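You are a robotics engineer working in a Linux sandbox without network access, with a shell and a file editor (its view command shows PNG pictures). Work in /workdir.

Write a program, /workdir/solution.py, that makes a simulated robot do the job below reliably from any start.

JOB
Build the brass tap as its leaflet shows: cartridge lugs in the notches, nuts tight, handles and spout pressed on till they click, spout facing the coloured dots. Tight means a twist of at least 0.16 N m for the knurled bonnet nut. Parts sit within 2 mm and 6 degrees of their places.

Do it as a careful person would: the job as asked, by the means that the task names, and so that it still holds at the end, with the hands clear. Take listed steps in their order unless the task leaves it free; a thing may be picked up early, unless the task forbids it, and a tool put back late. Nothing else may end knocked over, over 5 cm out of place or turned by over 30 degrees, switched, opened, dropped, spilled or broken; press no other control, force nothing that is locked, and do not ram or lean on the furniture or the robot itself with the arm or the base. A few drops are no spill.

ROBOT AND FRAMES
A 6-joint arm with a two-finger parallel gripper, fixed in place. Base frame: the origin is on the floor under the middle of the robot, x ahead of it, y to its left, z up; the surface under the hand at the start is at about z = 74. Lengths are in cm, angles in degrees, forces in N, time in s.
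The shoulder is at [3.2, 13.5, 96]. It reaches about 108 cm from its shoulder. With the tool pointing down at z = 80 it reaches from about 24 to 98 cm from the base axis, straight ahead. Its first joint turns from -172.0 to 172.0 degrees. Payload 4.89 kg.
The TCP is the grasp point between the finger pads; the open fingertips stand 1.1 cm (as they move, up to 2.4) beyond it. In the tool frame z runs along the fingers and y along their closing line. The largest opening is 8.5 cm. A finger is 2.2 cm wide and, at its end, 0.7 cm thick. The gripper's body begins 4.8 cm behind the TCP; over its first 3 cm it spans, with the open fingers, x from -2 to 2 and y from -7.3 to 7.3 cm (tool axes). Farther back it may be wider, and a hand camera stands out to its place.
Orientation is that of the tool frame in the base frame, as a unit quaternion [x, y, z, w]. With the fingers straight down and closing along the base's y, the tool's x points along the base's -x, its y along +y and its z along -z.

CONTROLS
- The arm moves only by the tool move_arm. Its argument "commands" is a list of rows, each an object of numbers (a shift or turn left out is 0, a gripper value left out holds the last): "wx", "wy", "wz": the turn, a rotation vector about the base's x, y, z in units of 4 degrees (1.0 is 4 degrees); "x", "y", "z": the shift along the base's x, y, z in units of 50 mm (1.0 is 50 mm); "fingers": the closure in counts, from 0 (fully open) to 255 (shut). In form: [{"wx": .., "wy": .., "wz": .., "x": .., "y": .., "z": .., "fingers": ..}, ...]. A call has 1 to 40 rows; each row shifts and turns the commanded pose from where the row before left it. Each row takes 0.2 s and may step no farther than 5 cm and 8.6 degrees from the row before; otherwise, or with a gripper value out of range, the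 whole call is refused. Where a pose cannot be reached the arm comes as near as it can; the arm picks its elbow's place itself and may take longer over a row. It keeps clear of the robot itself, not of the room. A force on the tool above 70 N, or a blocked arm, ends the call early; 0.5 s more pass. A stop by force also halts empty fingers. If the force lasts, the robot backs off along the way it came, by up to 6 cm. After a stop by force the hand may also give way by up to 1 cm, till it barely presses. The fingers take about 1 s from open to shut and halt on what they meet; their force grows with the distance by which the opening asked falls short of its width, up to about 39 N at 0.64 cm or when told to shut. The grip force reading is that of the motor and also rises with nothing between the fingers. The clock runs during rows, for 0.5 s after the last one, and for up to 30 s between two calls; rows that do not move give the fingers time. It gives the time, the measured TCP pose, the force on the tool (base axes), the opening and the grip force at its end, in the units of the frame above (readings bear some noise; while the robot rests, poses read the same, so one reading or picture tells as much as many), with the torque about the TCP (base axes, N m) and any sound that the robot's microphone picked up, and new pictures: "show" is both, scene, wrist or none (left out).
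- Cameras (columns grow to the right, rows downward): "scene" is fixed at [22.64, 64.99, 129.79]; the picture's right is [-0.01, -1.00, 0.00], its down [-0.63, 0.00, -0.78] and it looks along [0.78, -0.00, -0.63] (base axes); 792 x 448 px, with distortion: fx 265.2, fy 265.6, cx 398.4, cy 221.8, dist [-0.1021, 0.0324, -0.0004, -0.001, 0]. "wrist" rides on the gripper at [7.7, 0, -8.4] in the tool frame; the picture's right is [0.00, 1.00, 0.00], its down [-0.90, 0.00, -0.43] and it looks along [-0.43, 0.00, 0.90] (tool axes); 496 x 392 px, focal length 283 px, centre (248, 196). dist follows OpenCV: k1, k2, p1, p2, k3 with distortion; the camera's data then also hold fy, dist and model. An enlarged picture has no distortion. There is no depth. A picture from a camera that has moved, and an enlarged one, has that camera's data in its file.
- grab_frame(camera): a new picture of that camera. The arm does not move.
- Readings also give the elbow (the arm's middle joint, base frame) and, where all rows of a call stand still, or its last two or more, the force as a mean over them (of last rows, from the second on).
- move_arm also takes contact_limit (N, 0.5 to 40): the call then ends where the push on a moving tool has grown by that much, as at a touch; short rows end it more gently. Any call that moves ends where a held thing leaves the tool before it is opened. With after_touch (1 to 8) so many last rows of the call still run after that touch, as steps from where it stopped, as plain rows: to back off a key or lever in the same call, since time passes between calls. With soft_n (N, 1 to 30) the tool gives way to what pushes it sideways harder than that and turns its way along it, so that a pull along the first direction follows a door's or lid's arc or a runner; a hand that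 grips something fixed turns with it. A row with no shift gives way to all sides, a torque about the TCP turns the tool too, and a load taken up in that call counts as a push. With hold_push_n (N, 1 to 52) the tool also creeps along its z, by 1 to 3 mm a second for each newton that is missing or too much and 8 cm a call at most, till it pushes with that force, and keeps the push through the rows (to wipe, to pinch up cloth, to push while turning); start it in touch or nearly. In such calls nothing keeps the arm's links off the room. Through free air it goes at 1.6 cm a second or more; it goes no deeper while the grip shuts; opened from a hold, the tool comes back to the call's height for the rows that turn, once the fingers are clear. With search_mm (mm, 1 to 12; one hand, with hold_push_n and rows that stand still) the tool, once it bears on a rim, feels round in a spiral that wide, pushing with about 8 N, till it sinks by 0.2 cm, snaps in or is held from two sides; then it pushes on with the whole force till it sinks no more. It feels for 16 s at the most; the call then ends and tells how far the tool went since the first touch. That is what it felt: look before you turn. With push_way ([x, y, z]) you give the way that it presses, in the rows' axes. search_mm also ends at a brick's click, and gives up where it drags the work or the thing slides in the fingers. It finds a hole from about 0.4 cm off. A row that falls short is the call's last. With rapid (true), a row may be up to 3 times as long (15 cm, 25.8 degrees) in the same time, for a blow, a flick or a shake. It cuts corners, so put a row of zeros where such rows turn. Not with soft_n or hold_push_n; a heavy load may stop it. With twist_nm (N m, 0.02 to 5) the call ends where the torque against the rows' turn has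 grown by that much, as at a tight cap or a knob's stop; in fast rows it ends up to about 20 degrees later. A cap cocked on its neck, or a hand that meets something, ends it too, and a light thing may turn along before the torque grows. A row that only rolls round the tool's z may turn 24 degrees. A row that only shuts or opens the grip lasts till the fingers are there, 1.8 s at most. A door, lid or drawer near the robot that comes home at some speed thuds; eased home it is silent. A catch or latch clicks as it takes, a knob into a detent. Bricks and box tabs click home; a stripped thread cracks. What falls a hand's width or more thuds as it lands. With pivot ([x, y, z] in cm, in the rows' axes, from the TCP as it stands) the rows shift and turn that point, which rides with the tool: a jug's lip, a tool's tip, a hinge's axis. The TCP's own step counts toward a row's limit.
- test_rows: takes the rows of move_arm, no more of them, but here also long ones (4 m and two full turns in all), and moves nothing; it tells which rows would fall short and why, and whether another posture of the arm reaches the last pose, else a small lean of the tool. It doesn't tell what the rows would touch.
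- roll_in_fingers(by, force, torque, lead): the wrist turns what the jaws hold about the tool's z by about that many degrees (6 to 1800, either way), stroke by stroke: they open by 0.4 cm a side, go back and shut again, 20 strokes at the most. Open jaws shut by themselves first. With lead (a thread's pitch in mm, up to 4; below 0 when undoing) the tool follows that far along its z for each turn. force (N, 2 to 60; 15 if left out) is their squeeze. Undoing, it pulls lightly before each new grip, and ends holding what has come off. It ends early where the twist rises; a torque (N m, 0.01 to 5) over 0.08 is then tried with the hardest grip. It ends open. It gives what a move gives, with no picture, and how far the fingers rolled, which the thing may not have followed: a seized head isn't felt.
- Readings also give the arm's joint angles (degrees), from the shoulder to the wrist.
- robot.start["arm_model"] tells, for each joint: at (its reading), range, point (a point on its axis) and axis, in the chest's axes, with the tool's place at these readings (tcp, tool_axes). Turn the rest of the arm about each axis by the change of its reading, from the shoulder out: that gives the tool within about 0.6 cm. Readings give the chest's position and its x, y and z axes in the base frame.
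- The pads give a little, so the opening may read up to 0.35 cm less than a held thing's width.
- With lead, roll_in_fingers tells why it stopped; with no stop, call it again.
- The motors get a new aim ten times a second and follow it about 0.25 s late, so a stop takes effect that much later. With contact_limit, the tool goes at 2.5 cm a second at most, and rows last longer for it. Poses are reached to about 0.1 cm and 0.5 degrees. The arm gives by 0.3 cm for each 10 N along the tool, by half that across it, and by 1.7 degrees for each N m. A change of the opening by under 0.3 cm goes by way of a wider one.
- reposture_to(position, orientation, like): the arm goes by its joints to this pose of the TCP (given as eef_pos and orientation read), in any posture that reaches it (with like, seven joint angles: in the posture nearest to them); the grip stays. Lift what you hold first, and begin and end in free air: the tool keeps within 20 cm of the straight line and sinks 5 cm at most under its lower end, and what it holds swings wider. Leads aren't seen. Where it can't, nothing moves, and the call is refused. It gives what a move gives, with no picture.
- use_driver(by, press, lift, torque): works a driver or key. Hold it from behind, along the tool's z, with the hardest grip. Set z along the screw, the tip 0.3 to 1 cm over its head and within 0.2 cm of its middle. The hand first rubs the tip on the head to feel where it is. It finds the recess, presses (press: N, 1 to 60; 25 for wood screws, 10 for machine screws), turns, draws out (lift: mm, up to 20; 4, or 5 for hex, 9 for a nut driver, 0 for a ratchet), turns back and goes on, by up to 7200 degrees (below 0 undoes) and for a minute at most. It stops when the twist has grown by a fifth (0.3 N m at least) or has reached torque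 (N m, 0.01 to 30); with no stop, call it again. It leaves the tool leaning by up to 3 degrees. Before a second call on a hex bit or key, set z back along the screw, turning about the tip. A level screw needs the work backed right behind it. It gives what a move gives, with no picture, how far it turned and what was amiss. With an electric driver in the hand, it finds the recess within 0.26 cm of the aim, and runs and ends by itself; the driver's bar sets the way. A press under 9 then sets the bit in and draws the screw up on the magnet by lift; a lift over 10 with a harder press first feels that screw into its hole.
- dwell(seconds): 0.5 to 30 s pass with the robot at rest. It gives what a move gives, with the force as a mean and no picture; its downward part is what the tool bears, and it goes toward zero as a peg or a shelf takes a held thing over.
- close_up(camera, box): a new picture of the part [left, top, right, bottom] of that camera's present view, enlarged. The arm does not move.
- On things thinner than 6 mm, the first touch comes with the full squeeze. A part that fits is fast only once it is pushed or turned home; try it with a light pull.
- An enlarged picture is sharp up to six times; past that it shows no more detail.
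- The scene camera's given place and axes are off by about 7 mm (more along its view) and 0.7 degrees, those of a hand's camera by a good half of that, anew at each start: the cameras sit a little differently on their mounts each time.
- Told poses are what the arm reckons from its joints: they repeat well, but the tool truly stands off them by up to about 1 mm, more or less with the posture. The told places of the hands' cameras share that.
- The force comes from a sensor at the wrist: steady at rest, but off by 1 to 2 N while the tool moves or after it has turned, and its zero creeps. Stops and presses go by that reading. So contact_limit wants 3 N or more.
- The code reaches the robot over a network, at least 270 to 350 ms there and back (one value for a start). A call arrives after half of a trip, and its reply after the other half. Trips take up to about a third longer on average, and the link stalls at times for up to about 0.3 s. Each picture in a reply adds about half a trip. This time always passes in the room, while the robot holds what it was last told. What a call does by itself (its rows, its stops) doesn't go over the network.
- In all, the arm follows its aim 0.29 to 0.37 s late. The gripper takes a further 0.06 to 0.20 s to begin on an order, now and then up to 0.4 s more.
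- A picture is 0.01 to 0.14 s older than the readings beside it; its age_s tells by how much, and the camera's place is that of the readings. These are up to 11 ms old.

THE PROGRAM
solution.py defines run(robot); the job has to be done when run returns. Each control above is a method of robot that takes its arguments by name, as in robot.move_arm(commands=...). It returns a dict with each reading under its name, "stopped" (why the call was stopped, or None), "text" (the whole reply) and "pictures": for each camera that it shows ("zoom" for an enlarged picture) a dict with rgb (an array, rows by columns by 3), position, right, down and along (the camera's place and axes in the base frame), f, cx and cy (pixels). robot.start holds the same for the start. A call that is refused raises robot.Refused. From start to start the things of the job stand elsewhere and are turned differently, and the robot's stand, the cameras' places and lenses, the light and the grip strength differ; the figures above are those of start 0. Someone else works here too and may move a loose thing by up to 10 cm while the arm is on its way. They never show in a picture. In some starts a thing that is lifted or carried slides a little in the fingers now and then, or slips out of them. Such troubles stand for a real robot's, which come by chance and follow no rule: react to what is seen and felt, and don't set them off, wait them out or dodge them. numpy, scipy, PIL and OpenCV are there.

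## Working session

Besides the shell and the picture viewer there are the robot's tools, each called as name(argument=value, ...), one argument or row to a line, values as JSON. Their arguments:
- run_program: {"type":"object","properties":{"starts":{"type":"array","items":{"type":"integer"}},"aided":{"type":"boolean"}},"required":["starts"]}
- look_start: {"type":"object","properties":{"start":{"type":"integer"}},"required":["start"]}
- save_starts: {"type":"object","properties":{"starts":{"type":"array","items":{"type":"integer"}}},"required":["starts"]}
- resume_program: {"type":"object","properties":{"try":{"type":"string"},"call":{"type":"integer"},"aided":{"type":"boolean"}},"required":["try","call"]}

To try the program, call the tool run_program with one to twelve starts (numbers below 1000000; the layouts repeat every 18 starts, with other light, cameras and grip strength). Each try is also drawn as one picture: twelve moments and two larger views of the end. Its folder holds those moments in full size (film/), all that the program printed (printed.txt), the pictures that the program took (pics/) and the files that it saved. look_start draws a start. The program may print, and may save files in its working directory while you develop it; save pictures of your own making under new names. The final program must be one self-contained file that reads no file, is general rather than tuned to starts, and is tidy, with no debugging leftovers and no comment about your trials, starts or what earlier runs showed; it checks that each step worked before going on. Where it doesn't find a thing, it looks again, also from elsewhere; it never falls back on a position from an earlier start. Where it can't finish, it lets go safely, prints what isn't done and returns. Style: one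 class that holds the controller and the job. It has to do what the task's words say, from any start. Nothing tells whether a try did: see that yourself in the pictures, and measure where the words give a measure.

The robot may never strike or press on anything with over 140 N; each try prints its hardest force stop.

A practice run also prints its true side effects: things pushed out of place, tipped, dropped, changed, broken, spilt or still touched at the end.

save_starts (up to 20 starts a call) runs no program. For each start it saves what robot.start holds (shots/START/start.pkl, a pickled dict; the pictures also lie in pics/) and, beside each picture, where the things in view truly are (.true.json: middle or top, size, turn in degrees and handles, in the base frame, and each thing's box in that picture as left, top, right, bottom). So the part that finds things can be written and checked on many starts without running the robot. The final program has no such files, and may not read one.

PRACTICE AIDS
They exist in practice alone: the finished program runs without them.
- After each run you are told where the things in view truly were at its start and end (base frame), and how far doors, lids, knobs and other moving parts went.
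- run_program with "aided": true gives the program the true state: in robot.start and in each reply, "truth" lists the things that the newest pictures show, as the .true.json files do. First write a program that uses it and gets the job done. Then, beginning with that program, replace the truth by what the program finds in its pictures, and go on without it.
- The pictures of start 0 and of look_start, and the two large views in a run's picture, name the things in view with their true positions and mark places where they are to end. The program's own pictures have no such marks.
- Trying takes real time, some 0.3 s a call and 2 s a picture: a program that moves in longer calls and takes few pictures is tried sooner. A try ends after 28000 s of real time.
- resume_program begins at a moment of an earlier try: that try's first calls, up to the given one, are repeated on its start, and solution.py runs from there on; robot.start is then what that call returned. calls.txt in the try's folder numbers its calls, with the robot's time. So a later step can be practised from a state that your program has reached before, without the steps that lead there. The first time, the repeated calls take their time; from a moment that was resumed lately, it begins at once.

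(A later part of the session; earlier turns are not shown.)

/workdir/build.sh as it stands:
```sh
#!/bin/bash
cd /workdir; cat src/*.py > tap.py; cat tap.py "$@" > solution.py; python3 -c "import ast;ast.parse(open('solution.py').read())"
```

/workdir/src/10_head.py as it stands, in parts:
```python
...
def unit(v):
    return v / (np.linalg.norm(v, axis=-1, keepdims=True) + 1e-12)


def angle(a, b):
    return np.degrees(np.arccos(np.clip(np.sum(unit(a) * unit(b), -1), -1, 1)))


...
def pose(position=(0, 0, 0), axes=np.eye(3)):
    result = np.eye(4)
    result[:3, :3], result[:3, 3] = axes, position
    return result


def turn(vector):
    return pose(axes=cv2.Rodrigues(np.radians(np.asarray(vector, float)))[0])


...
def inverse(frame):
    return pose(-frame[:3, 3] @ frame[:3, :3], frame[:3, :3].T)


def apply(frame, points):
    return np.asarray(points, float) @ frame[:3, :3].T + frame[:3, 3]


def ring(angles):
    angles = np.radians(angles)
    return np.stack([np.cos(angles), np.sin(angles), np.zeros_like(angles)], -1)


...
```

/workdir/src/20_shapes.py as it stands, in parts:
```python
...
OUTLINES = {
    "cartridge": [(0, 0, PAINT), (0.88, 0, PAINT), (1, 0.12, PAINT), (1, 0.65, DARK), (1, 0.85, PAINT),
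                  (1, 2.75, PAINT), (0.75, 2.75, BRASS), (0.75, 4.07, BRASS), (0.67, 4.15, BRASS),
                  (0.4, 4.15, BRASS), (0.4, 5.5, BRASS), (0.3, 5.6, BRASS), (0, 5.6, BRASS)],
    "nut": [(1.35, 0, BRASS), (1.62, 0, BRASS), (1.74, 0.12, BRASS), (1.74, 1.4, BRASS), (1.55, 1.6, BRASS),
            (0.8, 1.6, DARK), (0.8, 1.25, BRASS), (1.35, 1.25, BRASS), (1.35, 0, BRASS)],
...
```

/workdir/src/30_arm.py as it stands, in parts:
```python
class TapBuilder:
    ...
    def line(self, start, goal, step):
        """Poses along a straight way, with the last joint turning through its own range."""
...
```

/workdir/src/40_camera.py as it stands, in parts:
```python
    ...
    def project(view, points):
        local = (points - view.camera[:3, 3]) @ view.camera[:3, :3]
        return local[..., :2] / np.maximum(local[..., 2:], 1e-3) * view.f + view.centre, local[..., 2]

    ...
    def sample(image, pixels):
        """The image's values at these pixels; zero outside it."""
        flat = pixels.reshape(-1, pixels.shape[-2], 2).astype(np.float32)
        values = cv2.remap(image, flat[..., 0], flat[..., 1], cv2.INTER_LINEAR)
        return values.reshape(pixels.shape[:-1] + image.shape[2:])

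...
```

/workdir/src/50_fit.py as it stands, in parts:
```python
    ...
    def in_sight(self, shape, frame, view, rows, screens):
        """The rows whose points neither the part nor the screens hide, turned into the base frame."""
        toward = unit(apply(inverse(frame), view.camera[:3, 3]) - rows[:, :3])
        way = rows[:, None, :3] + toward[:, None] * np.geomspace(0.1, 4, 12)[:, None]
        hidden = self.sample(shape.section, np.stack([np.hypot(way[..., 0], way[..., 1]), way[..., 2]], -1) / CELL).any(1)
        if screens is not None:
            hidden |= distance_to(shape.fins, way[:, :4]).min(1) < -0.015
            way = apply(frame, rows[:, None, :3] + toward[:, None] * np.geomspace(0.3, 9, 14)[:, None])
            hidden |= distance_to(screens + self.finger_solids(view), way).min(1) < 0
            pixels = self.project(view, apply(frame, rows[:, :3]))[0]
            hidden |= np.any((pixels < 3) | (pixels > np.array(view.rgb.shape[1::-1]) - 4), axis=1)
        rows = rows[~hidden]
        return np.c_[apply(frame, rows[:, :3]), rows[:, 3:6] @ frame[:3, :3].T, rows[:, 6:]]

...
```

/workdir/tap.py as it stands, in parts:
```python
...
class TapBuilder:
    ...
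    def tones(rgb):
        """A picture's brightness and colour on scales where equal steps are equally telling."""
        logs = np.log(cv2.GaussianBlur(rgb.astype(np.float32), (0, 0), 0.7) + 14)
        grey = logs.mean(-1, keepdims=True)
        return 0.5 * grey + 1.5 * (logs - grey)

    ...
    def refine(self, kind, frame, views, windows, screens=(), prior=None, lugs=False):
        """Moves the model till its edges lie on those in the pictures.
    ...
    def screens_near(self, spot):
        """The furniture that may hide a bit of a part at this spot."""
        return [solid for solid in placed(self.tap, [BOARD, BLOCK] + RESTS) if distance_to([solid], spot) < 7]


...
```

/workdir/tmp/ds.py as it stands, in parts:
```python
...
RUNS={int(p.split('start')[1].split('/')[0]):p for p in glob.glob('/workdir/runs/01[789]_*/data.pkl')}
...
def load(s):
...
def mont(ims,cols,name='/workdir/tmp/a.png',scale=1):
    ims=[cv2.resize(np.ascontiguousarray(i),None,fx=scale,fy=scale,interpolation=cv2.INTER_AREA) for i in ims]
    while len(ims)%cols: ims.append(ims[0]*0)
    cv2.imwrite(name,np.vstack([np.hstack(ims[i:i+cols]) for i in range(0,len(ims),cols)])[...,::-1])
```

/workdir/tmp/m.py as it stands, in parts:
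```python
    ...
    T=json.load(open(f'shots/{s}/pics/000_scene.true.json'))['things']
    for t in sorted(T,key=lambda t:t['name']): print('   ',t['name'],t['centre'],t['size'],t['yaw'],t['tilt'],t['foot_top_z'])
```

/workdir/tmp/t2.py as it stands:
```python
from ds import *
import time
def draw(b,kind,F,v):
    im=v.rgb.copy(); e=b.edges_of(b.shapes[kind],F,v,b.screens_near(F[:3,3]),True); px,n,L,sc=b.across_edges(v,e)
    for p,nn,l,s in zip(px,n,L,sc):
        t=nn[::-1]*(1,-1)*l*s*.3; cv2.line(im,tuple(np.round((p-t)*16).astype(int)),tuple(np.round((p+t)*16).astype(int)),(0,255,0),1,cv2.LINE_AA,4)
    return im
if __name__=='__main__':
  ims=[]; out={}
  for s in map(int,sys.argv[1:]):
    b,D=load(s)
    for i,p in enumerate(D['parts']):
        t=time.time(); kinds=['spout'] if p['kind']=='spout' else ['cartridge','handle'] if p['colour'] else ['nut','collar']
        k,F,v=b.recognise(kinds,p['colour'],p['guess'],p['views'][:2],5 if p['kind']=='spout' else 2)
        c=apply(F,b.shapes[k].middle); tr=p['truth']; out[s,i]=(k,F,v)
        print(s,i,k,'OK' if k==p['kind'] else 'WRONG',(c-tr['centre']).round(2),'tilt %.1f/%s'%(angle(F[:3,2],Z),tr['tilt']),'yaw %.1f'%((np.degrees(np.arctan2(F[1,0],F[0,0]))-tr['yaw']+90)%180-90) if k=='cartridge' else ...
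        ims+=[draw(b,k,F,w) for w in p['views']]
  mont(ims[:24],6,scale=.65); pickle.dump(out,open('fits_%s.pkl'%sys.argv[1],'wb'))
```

View /workdir/tmp/a.png

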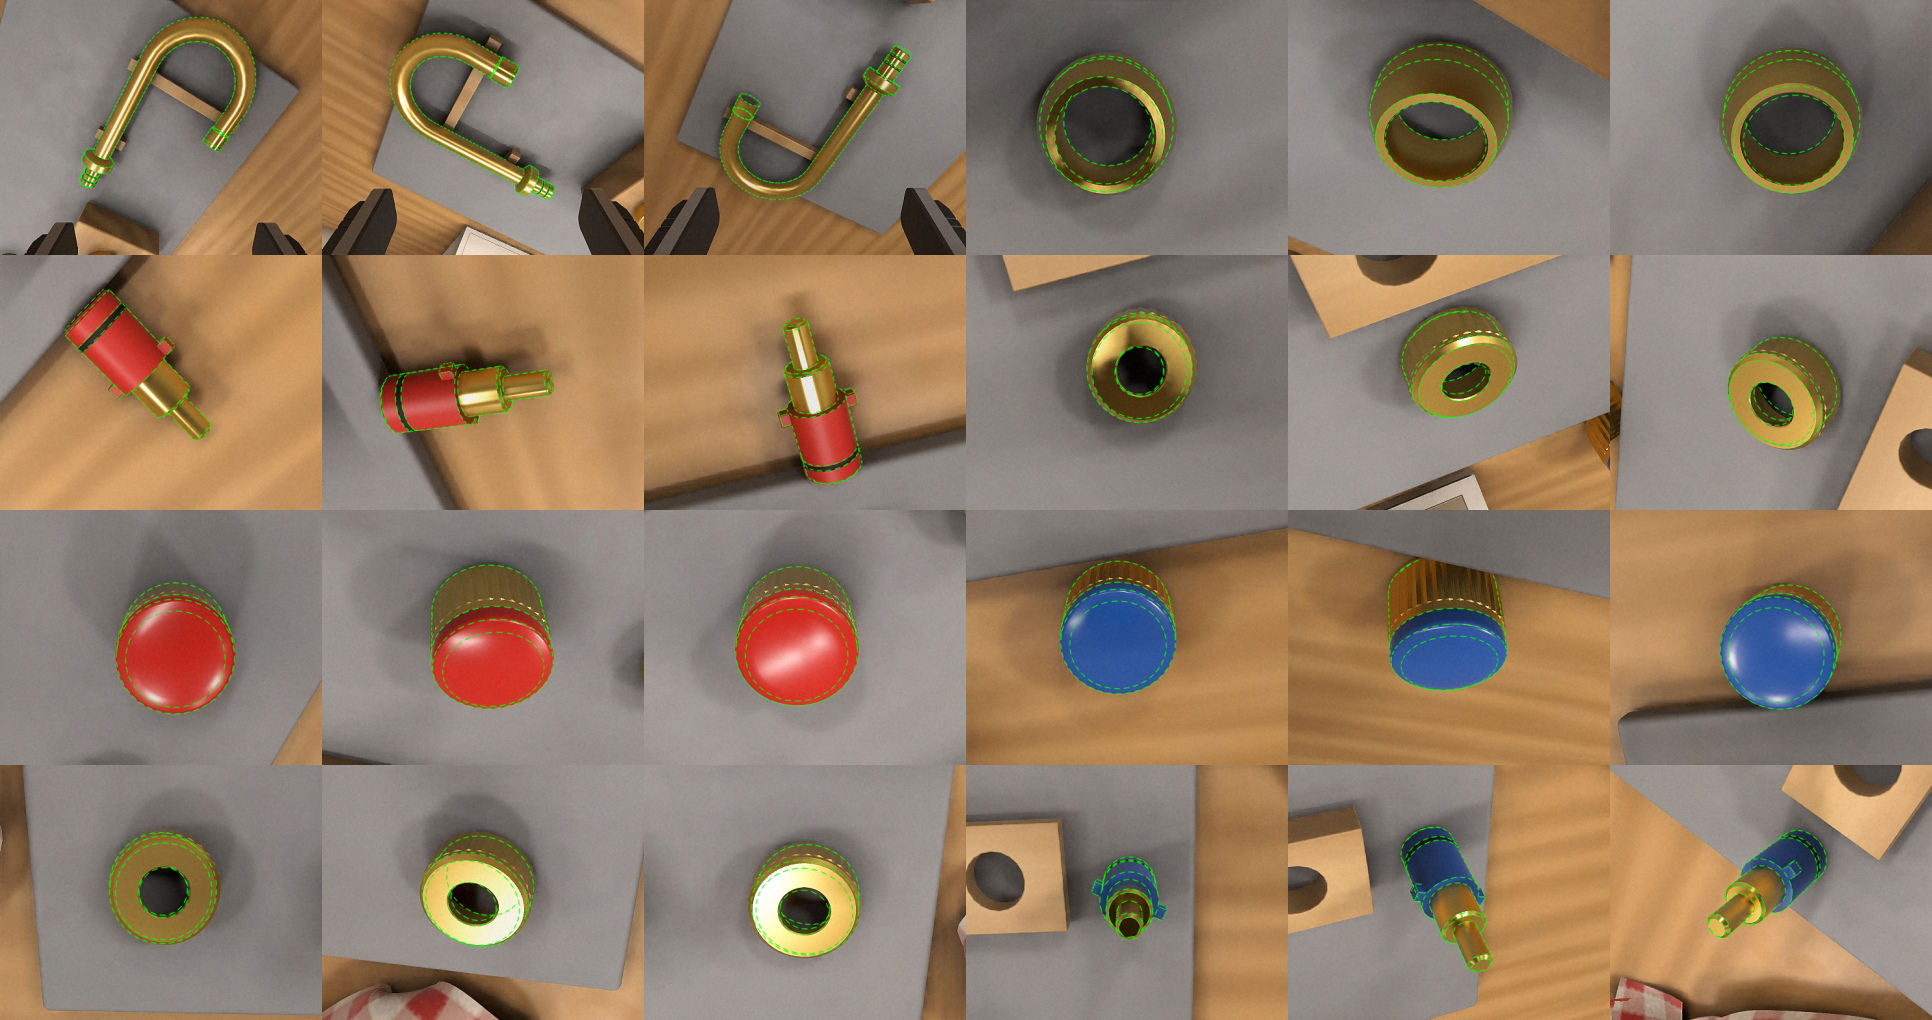

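```bash
cd /workdir && sed -i 's/np.geomspace(0.1, 4, 12)/np.geomspace(0.1, 4, 22)/; s/distance_to(shape.fins, way\[:, :4\])/distance_to(shape.fins, way[:, :12:2])/' src/50_fit.py && ./build.sh && cd tmp && (python3 t2.py 18 19 20 21 22 23 24 25 26 > o1.txt & python3 t2.py 27 28 29 30 31 32 33 34 35 > o2.txt; wait); cat o1.txt o2.txt | awk '{print}' | cut -c1-120
```

```text
18 0 spout OK [-0.05  0.28 -0.09] tilt 90.0/90  [199.93   0.89   0.59] 4.5s
18 1 collar OK [0.03 0.08 0.11] tilt 21.2/21  [40.06  0.64  0.84] 3.0s
18 2 nut OK [ 0.06  0.16 -0.04] tilt 5.8/0  [37.36  0.7   0.85] 4.3s
18 3 handle OK [0.03 0.08 0.05] tilt 1.1/0  [44.34  0.72  0.79] 2.8s
18 4 handle OK [0.07 0.06 0.04] tilt 0.9/0  [41.36  0.69  0.74] 2.3s
18 5 cartridge OK [ 0.06  0.09 -0.11] tilt 0.1/0 yaw 0.4 [41.28  0.92  0.77] 1.9s
18 6 nut OK [-0.02  0.05  0.01] tilt 4.3/0  [42.25  0.77  0.83] 2.7s
18 7 cartridge OK [-0.    0.12 -0.09] tilt 0.1/0 yaw -0.1 [35.5   0.93  0.48] 4.4s
19 0 spout OK [ 0.04  0.12 -0.1 ] tilt 90.0/90  [198.92   0.9    0.54] 4.7s
19 1 collar OK [-0.03 -0.04  0.14] tilt 1.0/0  [29.31  0.61  0.54] 3.7s
19 2 handle OK [-0.05  0.    0.04] tilt 1.0/0  [36.17  0.65  0.67] 3.2s
19 3 cartridge OK [-0.03 -0.   -0.1 ] tilt 0.5/0 yaw 1.4 [32.44  0.88  0.41] 2.8s
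19 4 nut OK [ 0.01 -0.02  0.04] tilt 5.1/0  [39.4   0.74  0.83] 3.7s
19 5 nut OK [-0.07  0.    0.05] tilt 4.2/0  [38.95  0.71  0.88] 1.9s
19 6 handle OK [-0.03 -0.05  0.05] tilt 0.8/0  [45.66  0.74  0.77] 2.5s
19 7 cartridge OK [-0.02  0.01 -0.08] tilt 0.3/0 yaw -0.7 [37.62  0.89  0.69] 2.6s
20 0 collar OK [-0.23  0.04  0.05] tilt 14.8/16  [37.34  0.55  0.88] 2.6s
20 1 spout OK [-0.01  0.14 -0.14] tilt 89.6/90  [211.44   0.84   0.72] 4.5s
20 2 nut OK [-0.04  0.09 -0.11] tilt 5.9/0  [33.16  0.68  0.74] 4.6s
20 3 cartridge WRONG [0.85 0.41 1.57] tilt 150.4/0 yaw -49.1 [-11.09   0.22  -0.03] 3.3s
20 4 handle OK [-0.12  0.04 -0.01] tilt 2.4/0  [42.14  0.7   0.75] 4.1s
20 5 cartridge OK [-0.12  0.04 -0.15] tilt 0.4/0 yaw -0.1 [38.69  0.9   0.73] 4.3s
20 6 cartridge OK [-0.05  0.08 -0.16] tilt 0.1/0 yaw 0.9 [38.69  0.88  0.61] 2.4s
20 7 nut OK [-0.03 -0.01 -0.15] tilt 5.2/0  [36.94  0.67  0.91] 4.2s
21 0 spout OK [ 0.01  0.36 -0.11] tilt 89.6/90  [233.44   0.91   0.7 ] 5.2s
21 1 collar OK [-0.08  0.12  0.06] tilt 1.7/0  [44.75  0.67  0.81] 3.1s
21 2 nut OK [-0.12  0.11  0.04] tilt 4.1/0  [41.    0.74  0.86] 2.3s
21 3 handle OK [-0.08  0.1   0.01] tilt 1.1/0  [42.72  0.68  0.81] 3.1s
21 4 cartridge OK [-0.1   0.08 -0.09] tilt 0.3/0 yaw 0.2 [40.28  0.93  0.61] 5.5s
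21 5 nut OK [-0.09  0.05  0.02] tilt 4.8/0  [42.48  0.75  0.9 ] 3.6s
21 6 handle OK [-0.13  0.04  0.07] tilt 0.7/0  [54.18  0.78  0.91] 4.1s
21 7 cartridge OK [-0.06  0.08 -0.11] tilt 0.3/0 yaw -0.1 [40.54  0.9   0.74] 3.8s
22 0 spout OK [ 0.12  0.24 -0.13] tilt 90.0/90  [218.89   0.9    0.64] 5.3s
22 1 collar OK [-0.02 -0.06  0.1 ] tilt 1.8/0  [42.65  0.62  0.85] 2.1s
22 2 handle OK [ 0.02 -0.04  0.05] tilt 1.1/0  [44.63  0.72  0.77] 2.4s
22 3 cartridge OK [ 0.01 -0.04 -0.04] tilt 0.4/0 yaw 0.8 [36.36  0.86  0.67] 2.3s
22 4 nut OK [-0.   -0.13  0.1 ] tilt 15.8/21  [36.57  0.69  0.84] 3.5s
22 5 nut OK [-0.03 -0.09  0.09] tilt 4.5/0  [41.18  0.75  0.86] 5.1s
22 6 handle OK [ 0.06 -0.04  0.08] tilt 92.0/90  [39.68  0.76  0.67] 3.8s
22 7 cartridge OK [ 0.05 -0.03 -0.06] tilt 91.0/90 yaw -1.0 [44.58  0.93  0.76] 2.5s
23 0 spout OK [ 0.02  0.25 -0.09] tilt 89.5/90  [207.91   0.9    0.59] 4.5s
23 1 collar OK [-0.04  0.09  0.05] tilt 2.1/0  [36.02  0.61  0.73] 3.2s
23 2 cartridge OK [-0.05  0.13 -0.09] tilt 0.3/0 yaw 0.7 [35.29  0.86  0.61] 2.7s
23 3 nut OK [-0.06  0.1  -0.04] tilt 4.6/0  [37.77  0.7   0.85] 2.3s
23 4 handle OK [-0.1   0.07  0.01] tilt 0.9/0  [43.44  0.71  0.76] 2.6s
23 5 nut OK [-0.13  0.02  0.03] tilt 4.1/0  [39.51  0.74  0.81] 4.0s
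23 6 cartridge OK [-0.08  0.13 -0.14] tilt 0.3/0 yaw -0.5 [39.21  0.9   0.72] 2.9s
23 7 handle OK [-0.15  0.06  0.06] tilt 1.1/0  [42.05  0.66  0.82] 4.0s
24 0 collar OK [ 0.05  0.03 -0.  ] tilt 2.1/0  [40.5   0.63  0.8 ] 3.9s
24 1 spout OK [ 0.09  0.12 -0.1 ] tilt 89.8/90  [207.23   0.86   0.62] 5.4s
24 2 cartridge OK [ 0.09  0.04 -0.16] tilt 0.1/0 yaw 0.5 [36.86  0.89  0.61] 3.1s
24 3 nut OK [ 0.08 -0.07  0.09] tilt 6.1/0  [43.67  0.79  0.84] 4.4s
24 4 nut OK [ 0.12  0.03 -0.13] tilt 4.2/0  [34.28  0.69  0.73] 2.6s
24 5 cartridge OK [ 0.06 -0.02 -0.1 ] tilt 0.1/0 yaw 1.0 [40.58  0.92  0.73] 3.8s
24 6 handle OK [ 0.05  0.   -0.03] tilt 1.9/0  [42.68  0.72  0.71] 3.0s
24 7 handle OK [-0.01 -0.    0.06] tilt 2.7/0  [42.45  0.7   0.78] 5.4s
25 0 spout OK [ 0.04  0.39 -0.12] tilt 90.0/90  [199.54   0.87   0.58] 5.2s
25 1 handle OK [-0.11  0.14 -0.01] tilt 1.2/0  [41.79  0.67  0.78] 4.4s
25 2 collar OK [-0.15  0.16 -0.02] tilt 1.9/0  [38.52  0.63  0.74] 3.6s
25 3 cartridge OK [-0.12  0.09 -0.13] tilt 0.2/0 yaw -0.2 [36.74  0.93  0.39] 4.2s
25 4 handle OK [-0.14  0.1   0.  ] tilt 0.8/0  [43.44  0.72  0.73] 4.3s
25 5 nut OK [-0.2   0.1  -0.14] tilt 26.4/34  [28.46  0.68  0.52] 3.2s
25 6 cartridge OK [-0.11  0.09 -0.18] tilt 0.2/0 yaw 0.1 [39.35  0.89  0.75] 4.2s
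25 7 nut OK [-0.02  0.08 -0.14] tilt 4.9/0  [30.97  0.66  0.69] 4.7s
26 0 spout OK [-0.05  0.35 -0.11] tilt 89.7/90  [219.45   0.91   0.63] 6.3s
26 1 collar OK [-0.07  0.04  0.07] tilt 1.3/0  [38.8   0.65  0.7 ] 4.2s
26 2 cartridge OK [-0.05  0.08 -0.04] tilt 0.2/0 yaw 0.2 [36.78  0.89  0.63] 3.9s
26 3 nut OK [-0.    0.08 -0.04] tilt 4.9/0  [41.24  0.73  0.91] 3.9s
26 4 cartridge OK [-0.06  0.12 -0.13] tilt 0.2/0 yaw 0.2 [37.71  0.9   0.62] 2.9s
26 5 handle OK [-0.03  0.04  0.09] tilt 1.8/0  [41.46  0.68  0.76] 4.9s
26 6 nut OK [-0.12  0.09  0.02] tilt 4.5/0  [38.07  0.7   0.87] 3.7s
26 7 handle OK [-0.04  0.07  0.11] tilt 89.7/90  [52.21  0.88  0.84] 3.9s
27 0 collar OK [ 0.08  0.11 -0.05] tilt 1.8/0  [40.58  0.61  0.86] 2.5s
27 1 spout OK [ 0.12  0.28 -0.11] tilt 89.9/90  [221.37   0.85   0.71] 4.8s
27 2 handle OK [ 0.06  0.08 -0.04] tilt 1.6/0  [41.25  0.69  0.75] 4.2s
27 3 cartridge OK [ 0.04  0.11 -0.15] tilt 0.1/0 yaw 0.3 [38.25  0.88  0.72] 3.3s
27 4 nut OK [0.09 0.09 0.07] tilt 14.8/0  [40.33  0.74  0.87] 2.5s
27 5 handle OK [ 0.04  0.09 -0.04] tilt 1.3/0  [44.75  0.69  0.84] 5.3s
27 6 cartridge OK [ 0.08  0.09 -0.12] tilt 0.1/0 yaw 0.1 [37.63  0.88  0.7 ] 3.3s
27 7 nut OK [ 0.03  0.08 -0.01] tilt 4.6/0  [40.33  0.71  0.93] 3.5s
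28 0 collar OK [ 0.02 -0.04  0.48] tilt 0.3/0  [-14.32   0.47  -0.48] 2.7s
28 1 spout OK [ 0.05  0.22 -0.11] tilt 89.7/90  [189.34   0.87   0.53] 5.3s
28 2 handle OK [-0.02  0.1  -0.02] tilt 1.8/0  [37.2   0.68  0.66] 2.6s
28 3 handle OK [-0.04  0.12 -0.01] tilt 1.4/0  [44.64  0.75  0.72] 3.4s
28 4 nut OK [0.03 0.06 0.07] tilt 17.3/21  [34.23  0.67  0.79] 3.8s
28 5 cartridge OK [-0.    0.12 -0.13] tilt 0.1/0 yaw 0.2 [38.72  0.93  0.58] 2.3s
28 6 nut OK [ 0.07  0.08 -0.13] tilt 5.1/0  [34.78  0.69  0.74] 2.5s
28 7 cartridge OK [-0.01  0.12 -0.11] tilt 0.4/0 yaw 0.4 [37.19  0.89  0.56] 2.4s
29 0 spout OK [ 0.19  0.18 -0.08] tilt 89.8/90  [225.41   0.92   0.66] 4.5s
29 1 collar OK [0.08 0.03 0.16] tilt 1.8/0  [41.11  0.64  0.78] 4.7s
29 2 cartridge OK [ 0.09  0.06 -0.02] tilt 0.1/0 yaw 0.6 [39.1   0.91  0.7 ] 3.7s
29 3 cartridge OK [ 0.08  0.04 -0.03] tilt 0.1/0 yaw 0.2 [34.09  0.88  0.56] 2.2s
29 4 nut OK [0.06 0.08 0.19] tilt 5.8/0  [37.49  0.7   0.86] 4.2s
29 5 nut OK [-0.02  0.03  0.14] tilt 6.0/0  [37.88  0.72  0.8 ] 3.1s
29 6 handle OK [0.03 0.03 0.14] tilt 1.2/0  [43.64  0.7   0.79] 4.3s
29 7 handle OK [0.08 0.11 0.05] tilt 0.3/0  [46.12  0.71  0.86] 4.5s
30 0 spout OK [ 0.13  0.14 -0.12] tilt 89.6/90  [178.25   0.89   0.44] 4.5s
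30 1 collar OK [-0.01 -0.06  0.05] tilt 1.7/0  [31.96  0.62  0.58] 2.6s
30 2 handle OK [-0.01 -0.04  0.04] tilt 1.3/0  [40.98  0.69  0.73] 3.0s
30 3 nut OK [-0.06 -0.08  0.1 ] tilt 4.4/0  [40.6   0.75  0.81] 2.6s
30 4 cartridge OK [-0.01 -0.01 -0.09] tilt 0.1/0 yaw 0.6 [31.6   0.82  0.53] 2.8s
30 5 handle OK [ 0.09 -0.02 -0.21] tilt 13.1/23  [44.46  0.69  0.86] 5.3s
30 6 nut OK [ 0.02 -0.01  0.09] tilt 11.6/0  [36.01  0.7   0.79] 3.1s
30 7 cartridge OK [-0.04 -0.05 -0.05] tilt 0.4/0 yaw 0.5 [38.3   0.85  0.76] 5.1s
31 0 spout OK [ 0.05  0.3  -0.1 ] tilt 89.6/90  [205.16   0.91   0.56] 4.2s
31 1 collar OK [-0.1   0.09  0.07] tilt 1.9/0  [36.24  0.65  0.61] 3.7s
31 2 cartridge OK [-0.    0.06 -0.06] tilt 89.0/90 yaw 0.8 [47.93  0.95  0.83] 4.9s
31 3 nut OK [-0.04  0.07 -0.03] tilt 3.6/0  [40.15  0.73  0.86] 5.1s
31 4 handle OK [-0.12  0.09  0.06] tilt 1.0/0  [43.44  0.75  0.7 ] 3.7s
31 5 handle OK [-0.12  0.11  0.05] tilt 0.6/0  [51.58  0.76  0.92] 2.4s
31 6 nut OK [-0.11  0.16 -0.04] tilt 6.0/0  [30.8   0.68  0.6 ] 3.4s
31 7 cartridge OK [-0.13  0.11 -0.05] tilt 0.1/0 yaw 0.2 [42.25  0.93  0.71] 3.2s
32 0 spout OK [-0.01  0.35 -0.16] tilt 89.8/90  [214.19   0.9    0.62] 4.1s
32 1 collar OK [-0.15  0.05  0.1 ] tilt 1.5/0  [39.3   0.67  0.67] 4.8s
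32 2 cartridge OK [-0.12  0.06 -0.11] tilt 0.2/0 yaw -0.4 [38.53  0.92  0.6 ] 2.8s
32 3 cartridge OK [-0.13  0.05 -0.1 ] tilt 0.2/0 yaw -0.3 [37.38  0.88  0.68] 4.0s
32 4 handle OK [-0.16  0.06  0.05] tilt 1.0/0  [43.    0.71  0.75] 3.4s
32 5 handle OK [-0.1   0.06 -0.13] tilt 27.2/26  [44.16  0.71  0.81] 3.8s
32 6 nut OK [-0.18  0.07  0.03] tilt 4.6/0  [40.27  0.73  0.86] 4.3s
32 7 nut OK [-0.11  0.08 -0.04] tilt 4.3/0  [36.31  0.67  0.86] 4.5s
33 0 spout OK [ 0.14  0.16 -0.18] tilt 89.7/90  [197.66   0.88   0.55] 6.3s
33 1 collar OK [ 0.03 -0.09  0.06] tilt 1.6/0  [35.65  0.64  0.63] 2.7s
33 2 cartridge OK [ 0.07 -0.04 -0.05] tilt 0.4/0 yaw 1.6 [34.64  0.86  0.61] 4.9s
33 3 nut OK [-0.06 -0.13  0.15] tilt 20.8/22  [44.19  0.77  0.94] 4.0s
33 4 handle OK [ 0.05 -0.07  0.02] tilt 1.1/0  [42.48  0.72  0.72] 3.9s
33 5 nut OK [-0.02 -0.08  0.22] tilt 20.1/22  [41.01  0.74  0.9 ] 4.1s
33 6 cartridge OK [ 0.08 -0.04 -0.12] tilt 0.2/0 yaw 0.2 [36.91  0.87  0.69] 4.6s
33 7 handle OK [-0.01 -0.07  0.09] tilt 1.3/0  [48.08  0.72  0.88] 2.8s
34 0 spout OK [ 0.01  0.18 -0.14] tilt 89.6/90  [203.62   0.9    0.56] 6.1s
34 1 collar OK [-0.14 -0.    0.09] tilt 1.3/0  [31.09  0.59  0.61] 3.2s
34 2 handle OK [-0.13 -0.01  0.09] tilt 0.2/0  [47.22  0.73  0.83] 4.1s
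34 3 cartridge OK [-0.04  0.06 -0.08] tilt 0.0/0 yaw 1.0 [34.19  0.86  0.54] 4.2s
34 4 handle OK [-0.08 -0.04  0.07] tilt 1.7/0  [46.28  0.71  0.83] 5.2s
34 5 nut OK [-0.12  0.02  0.05] tilt 4.4/0  [40.4   0.74  0.84] 3.6s
34 6 cartridge OK [-0.08 -0.01 -0.1 ] tilt 0.1/0 yaw 0.4 [42.31  0.89  0.74] 3.1s
34 7 nut OK [-0.12  0.03  0.03] tilt 4.5/0  [39.87  0.74  0.82] 3.7s
35 0 spout OK [-0.01  0.35 -0.05] tilt 89.7/90  [214.79   0.91   0.61] 5.6s
35 1 collar OK [0.06 0.04 0.13] tilt 2.0/0  [37.57  0.64  0.7 ] 4.9s
35 2 nut OK [0.05 0.17 0.02] tilt 4.2/0  [36.77  0.67  0.88] 3.6s
35 3 handle OK [-0.    0.05  0.14] tilt 1.2/0  [43.15  0.7   0.77] 4.1s
35 4 cartridge OK [-0.03  0.1  -0.01] tilt 0.3/0 yaw -0.3 [38.59  0.88  0.69] 3.2s
35 5 handle OK [-0.01  0.01  0.14] tilt 0.9/0  [45.7   0.72  0.82] 1.3s
35 6 cartridge OK [-0.06  0.06  0.05] tilt 0.1/0 yaw -0.5 [37.06  0.88  0.65] 1.5s
35 7 nut OK [0.08 0.02 0.1 ] tilt 19.5/24  [34.97  0.6   0.94] 1.1s
```

```bash
cd /workdir/tmp && export OMP_NUM_THREADS=1 OPENBLAS_NUM_THREADS=1 && cat > t3.py <<'E'
from ds import *
fits={}; [fits.update(pickle.load(open(f,'rb'))) for f in ('fits_18.pkl','fits_27.pkl')]
acc={}
for s in sorted(RUNS):
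    b,D=load(s)
    for i,p in enumerate(D['parts']):
        k,F,v=fits[s,i]; tr=p['truth']
        if v[0]<10 or k=='spout' or tr['tilt']!=0: continue
        lvl=b.tap[2,3]+(1.2 if tr['foot_top_z'][0]>75 else 0)
        F=pose(np.r_[apply(F,b.shapes[k].middle)[:2],lvl])@turn(np.degrees(np.arctan2(F[1,0],F[0,0]))*Z)
        F=b.refine(k,F,p['views'],(.15,.1,.07,.05),b.screens_near(F[:3,3]),prior=(F,(0,0,0),(1,1,.001,.01,.01,10)))
        H={'cartridge':5.9,'nut':1.9,'handle':3.4,'collar':2.4}[k]
        rs=np.arange(0,2.4,.01); hs=np.arange(H,-.3,-.01)
        for w in p['views']:
            T=b.tones(w.rgb); gx,gy=np.gradient(T,axis=(1,0)); G=np.sqrt((gx**2+gy**2).sum(-1))
            eye=apply(inverse(F),w.camera[:3,3]); az=np.degrees(np.arctan2(eye[1],eye[0]))
            for j,angs in enumerate((np.arange(-75,76,15.),np.arange(105,256,15.))):
                A=0
                for a in angs:
                    P=ring(np.array(az+a))*rs[None,:,None]+hs[:,None,None]*Z
                    A=A+np.minimum(b.sample(G,b.project(w,apply(F,P))[0]),.08)
                acc[k,j]=acc.get((k,j),0)+A
ims=[]
for k in ('cartridge','nut','handle','collar'):
    H={'cartridge':5.9,'nut':1.9,'handle':3.4,'collar':2.4}[k]
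    A=acc[k,0]/acc[k,0].max(); B=acc[k,1]/acc[k,1].max()
    im=(np.dstack([A,(A+B)/2,B])**1.0*255).astype(np.uint8); im=cv2.resize(im,None,fx=2,fy=2)
    o=np.array([[r*200,(H-h)*200] for r,h,_ in OUTLINES[k]]).astype(np.int32)
    for q in o: cv2.circle(im,tuple(q),3,(0,255,0),1)
    for h in np.arange(0,H,.5): cv2.putText(im,'%.1f'%h,(0,int((H-h)*200)+4),0,.4,(255,255,0)); cv2.line(im,(470,int((H-h)*200)),(480,int((H-h)*200)),(255,255,0))
    for r in np.arange(0,2.4,.5): cv2.line(im,(int(r*200),0),(int(r*200),10),(255,255,0))
    ims.append(im)
pad=lambda im,n:np.vstack([im,np.zeros((n-len(im),480,3),np.uint8)])
mont([pad(ims[0],1300),pad(np.vstack([ims[1],ims[3]]),1300),pad(ims[2],1300)],3)
E
time python3 t3.py
```

```text
real	0m42.938s
user	0m42.661s
sys	0m1.311s
```

View /workdir/tmp/a.png

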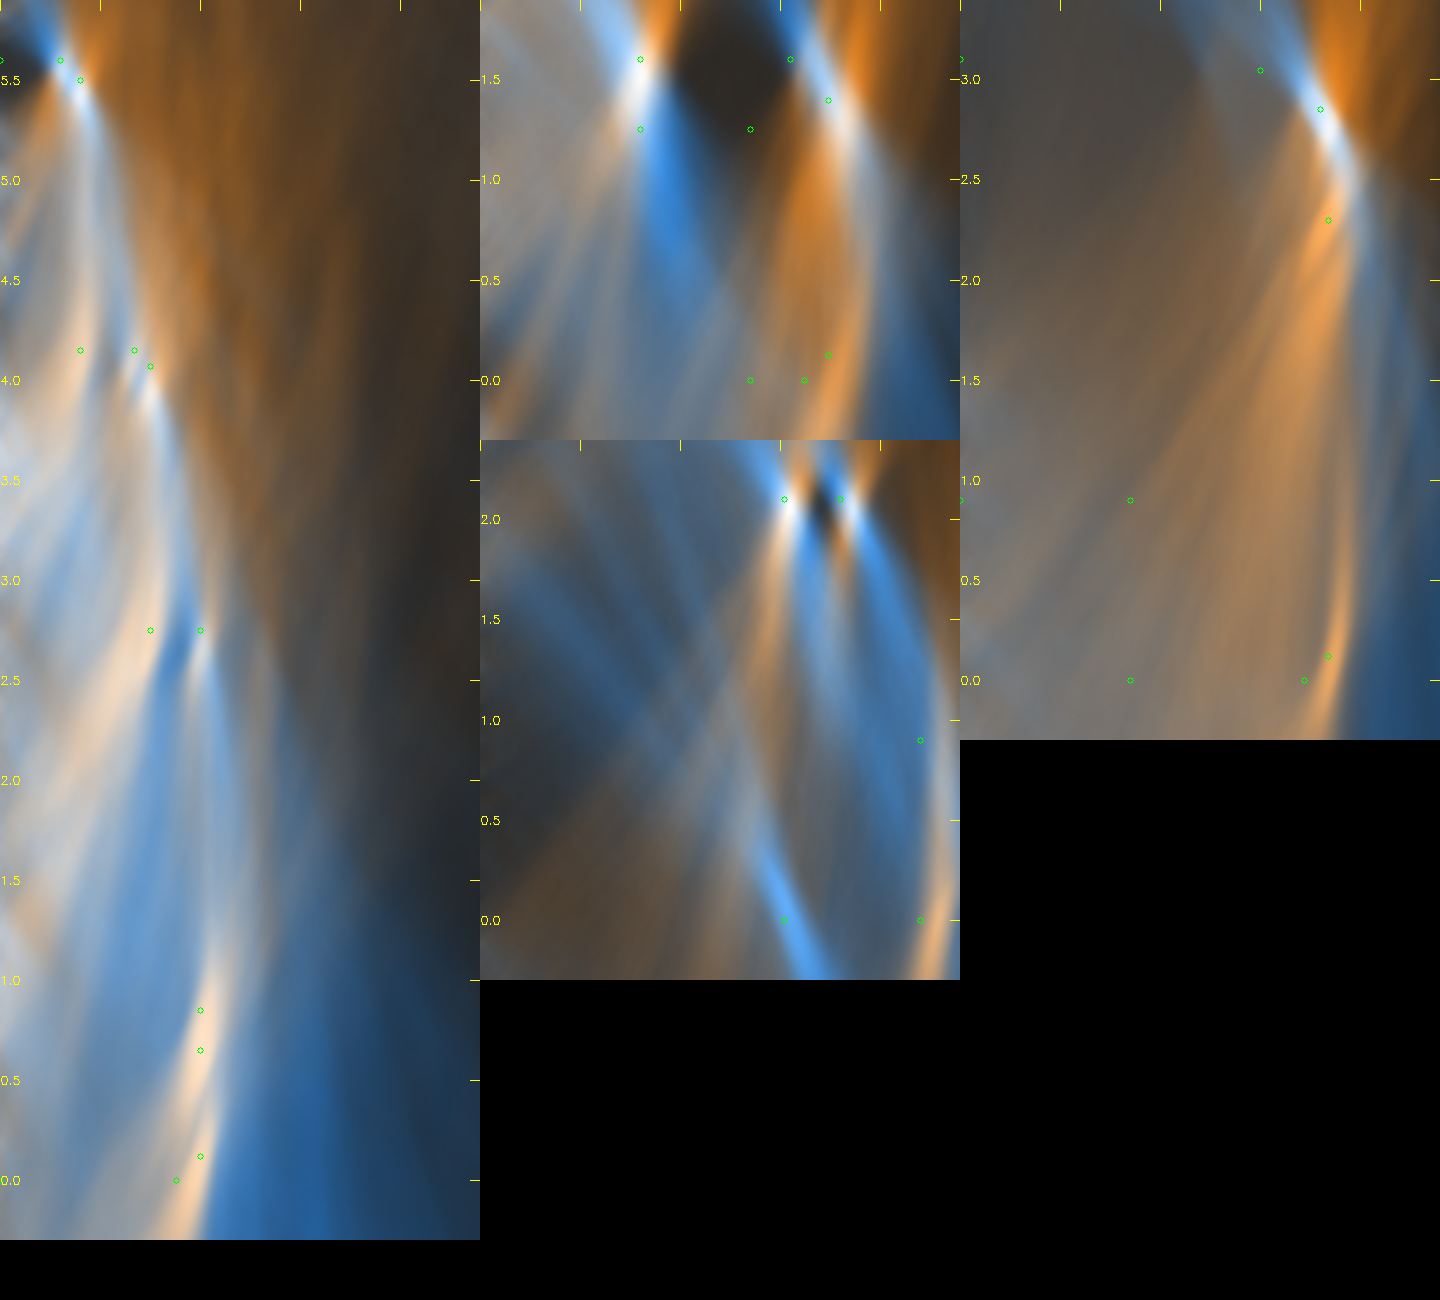

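```bash
cd /workdir/tmp && export OMP_NUM_THREADS=1 OPENBLAS_NUM_THREADS=1 && cat > t4.py <<'E'
from ds import *
fits={}; [fits.update(pickle.load(open(f,'rb'))) for f in ('fits_18.pkl','fits_27.pkl')]
def rect(s,i,j=None,H=3.6,R=2.5,sc=130):
    b,D=load(s); p=D['parts'][i]; k,F,v=fits[s,i]
    if j is None: j=int(np.argmin([abs(angle(w.camera[:3,3]-F[:3,3],F[:3,2])-90) for w in p['views']]))
    w=p['views'][j]; eye=apply(inverse(F),w.camera[:3,3]); side=unit(np.cross(Z,eye))
    rs=np.arange(-R,R,1/sc); hs=np.arange(H,-1.2,-1/sc)
    P=side*rs[None,:,None]+hs[:,None,None]*Z
    px=b.project(w,apply(F,P))[0].astype(np.float32); im=cv2.remap(w.rgb,px[...,0],px[...,1],cv2.INTER_CUBIC)
    im=(255*(im/255.)**.7).astype(np.uint8)
    for r,h,_ in OUTLINES[k]:
        for q in (-r,r): cv2.circle(im,(int((q+R)*sc),int((H-h)*sc)),2,(0,255,0),-1)
    cv2.putText(im,'%s %.0f'%(k,angle(eye,Z)),(5,20),0,.6,(255,255,0))
    for h in np.arange(0,H,.5): cv2.line(im,(0,int((H-h)*sc)),(12,int((H-h)*sc)),(255,255,0))
    return im
mont([rect(26,7,0),rect(26,7,1),rect(22,6),rect(18,1),rect(25,5),rect(33,3)],3)
E
python3 t4.py
```

```text
(no output)
```

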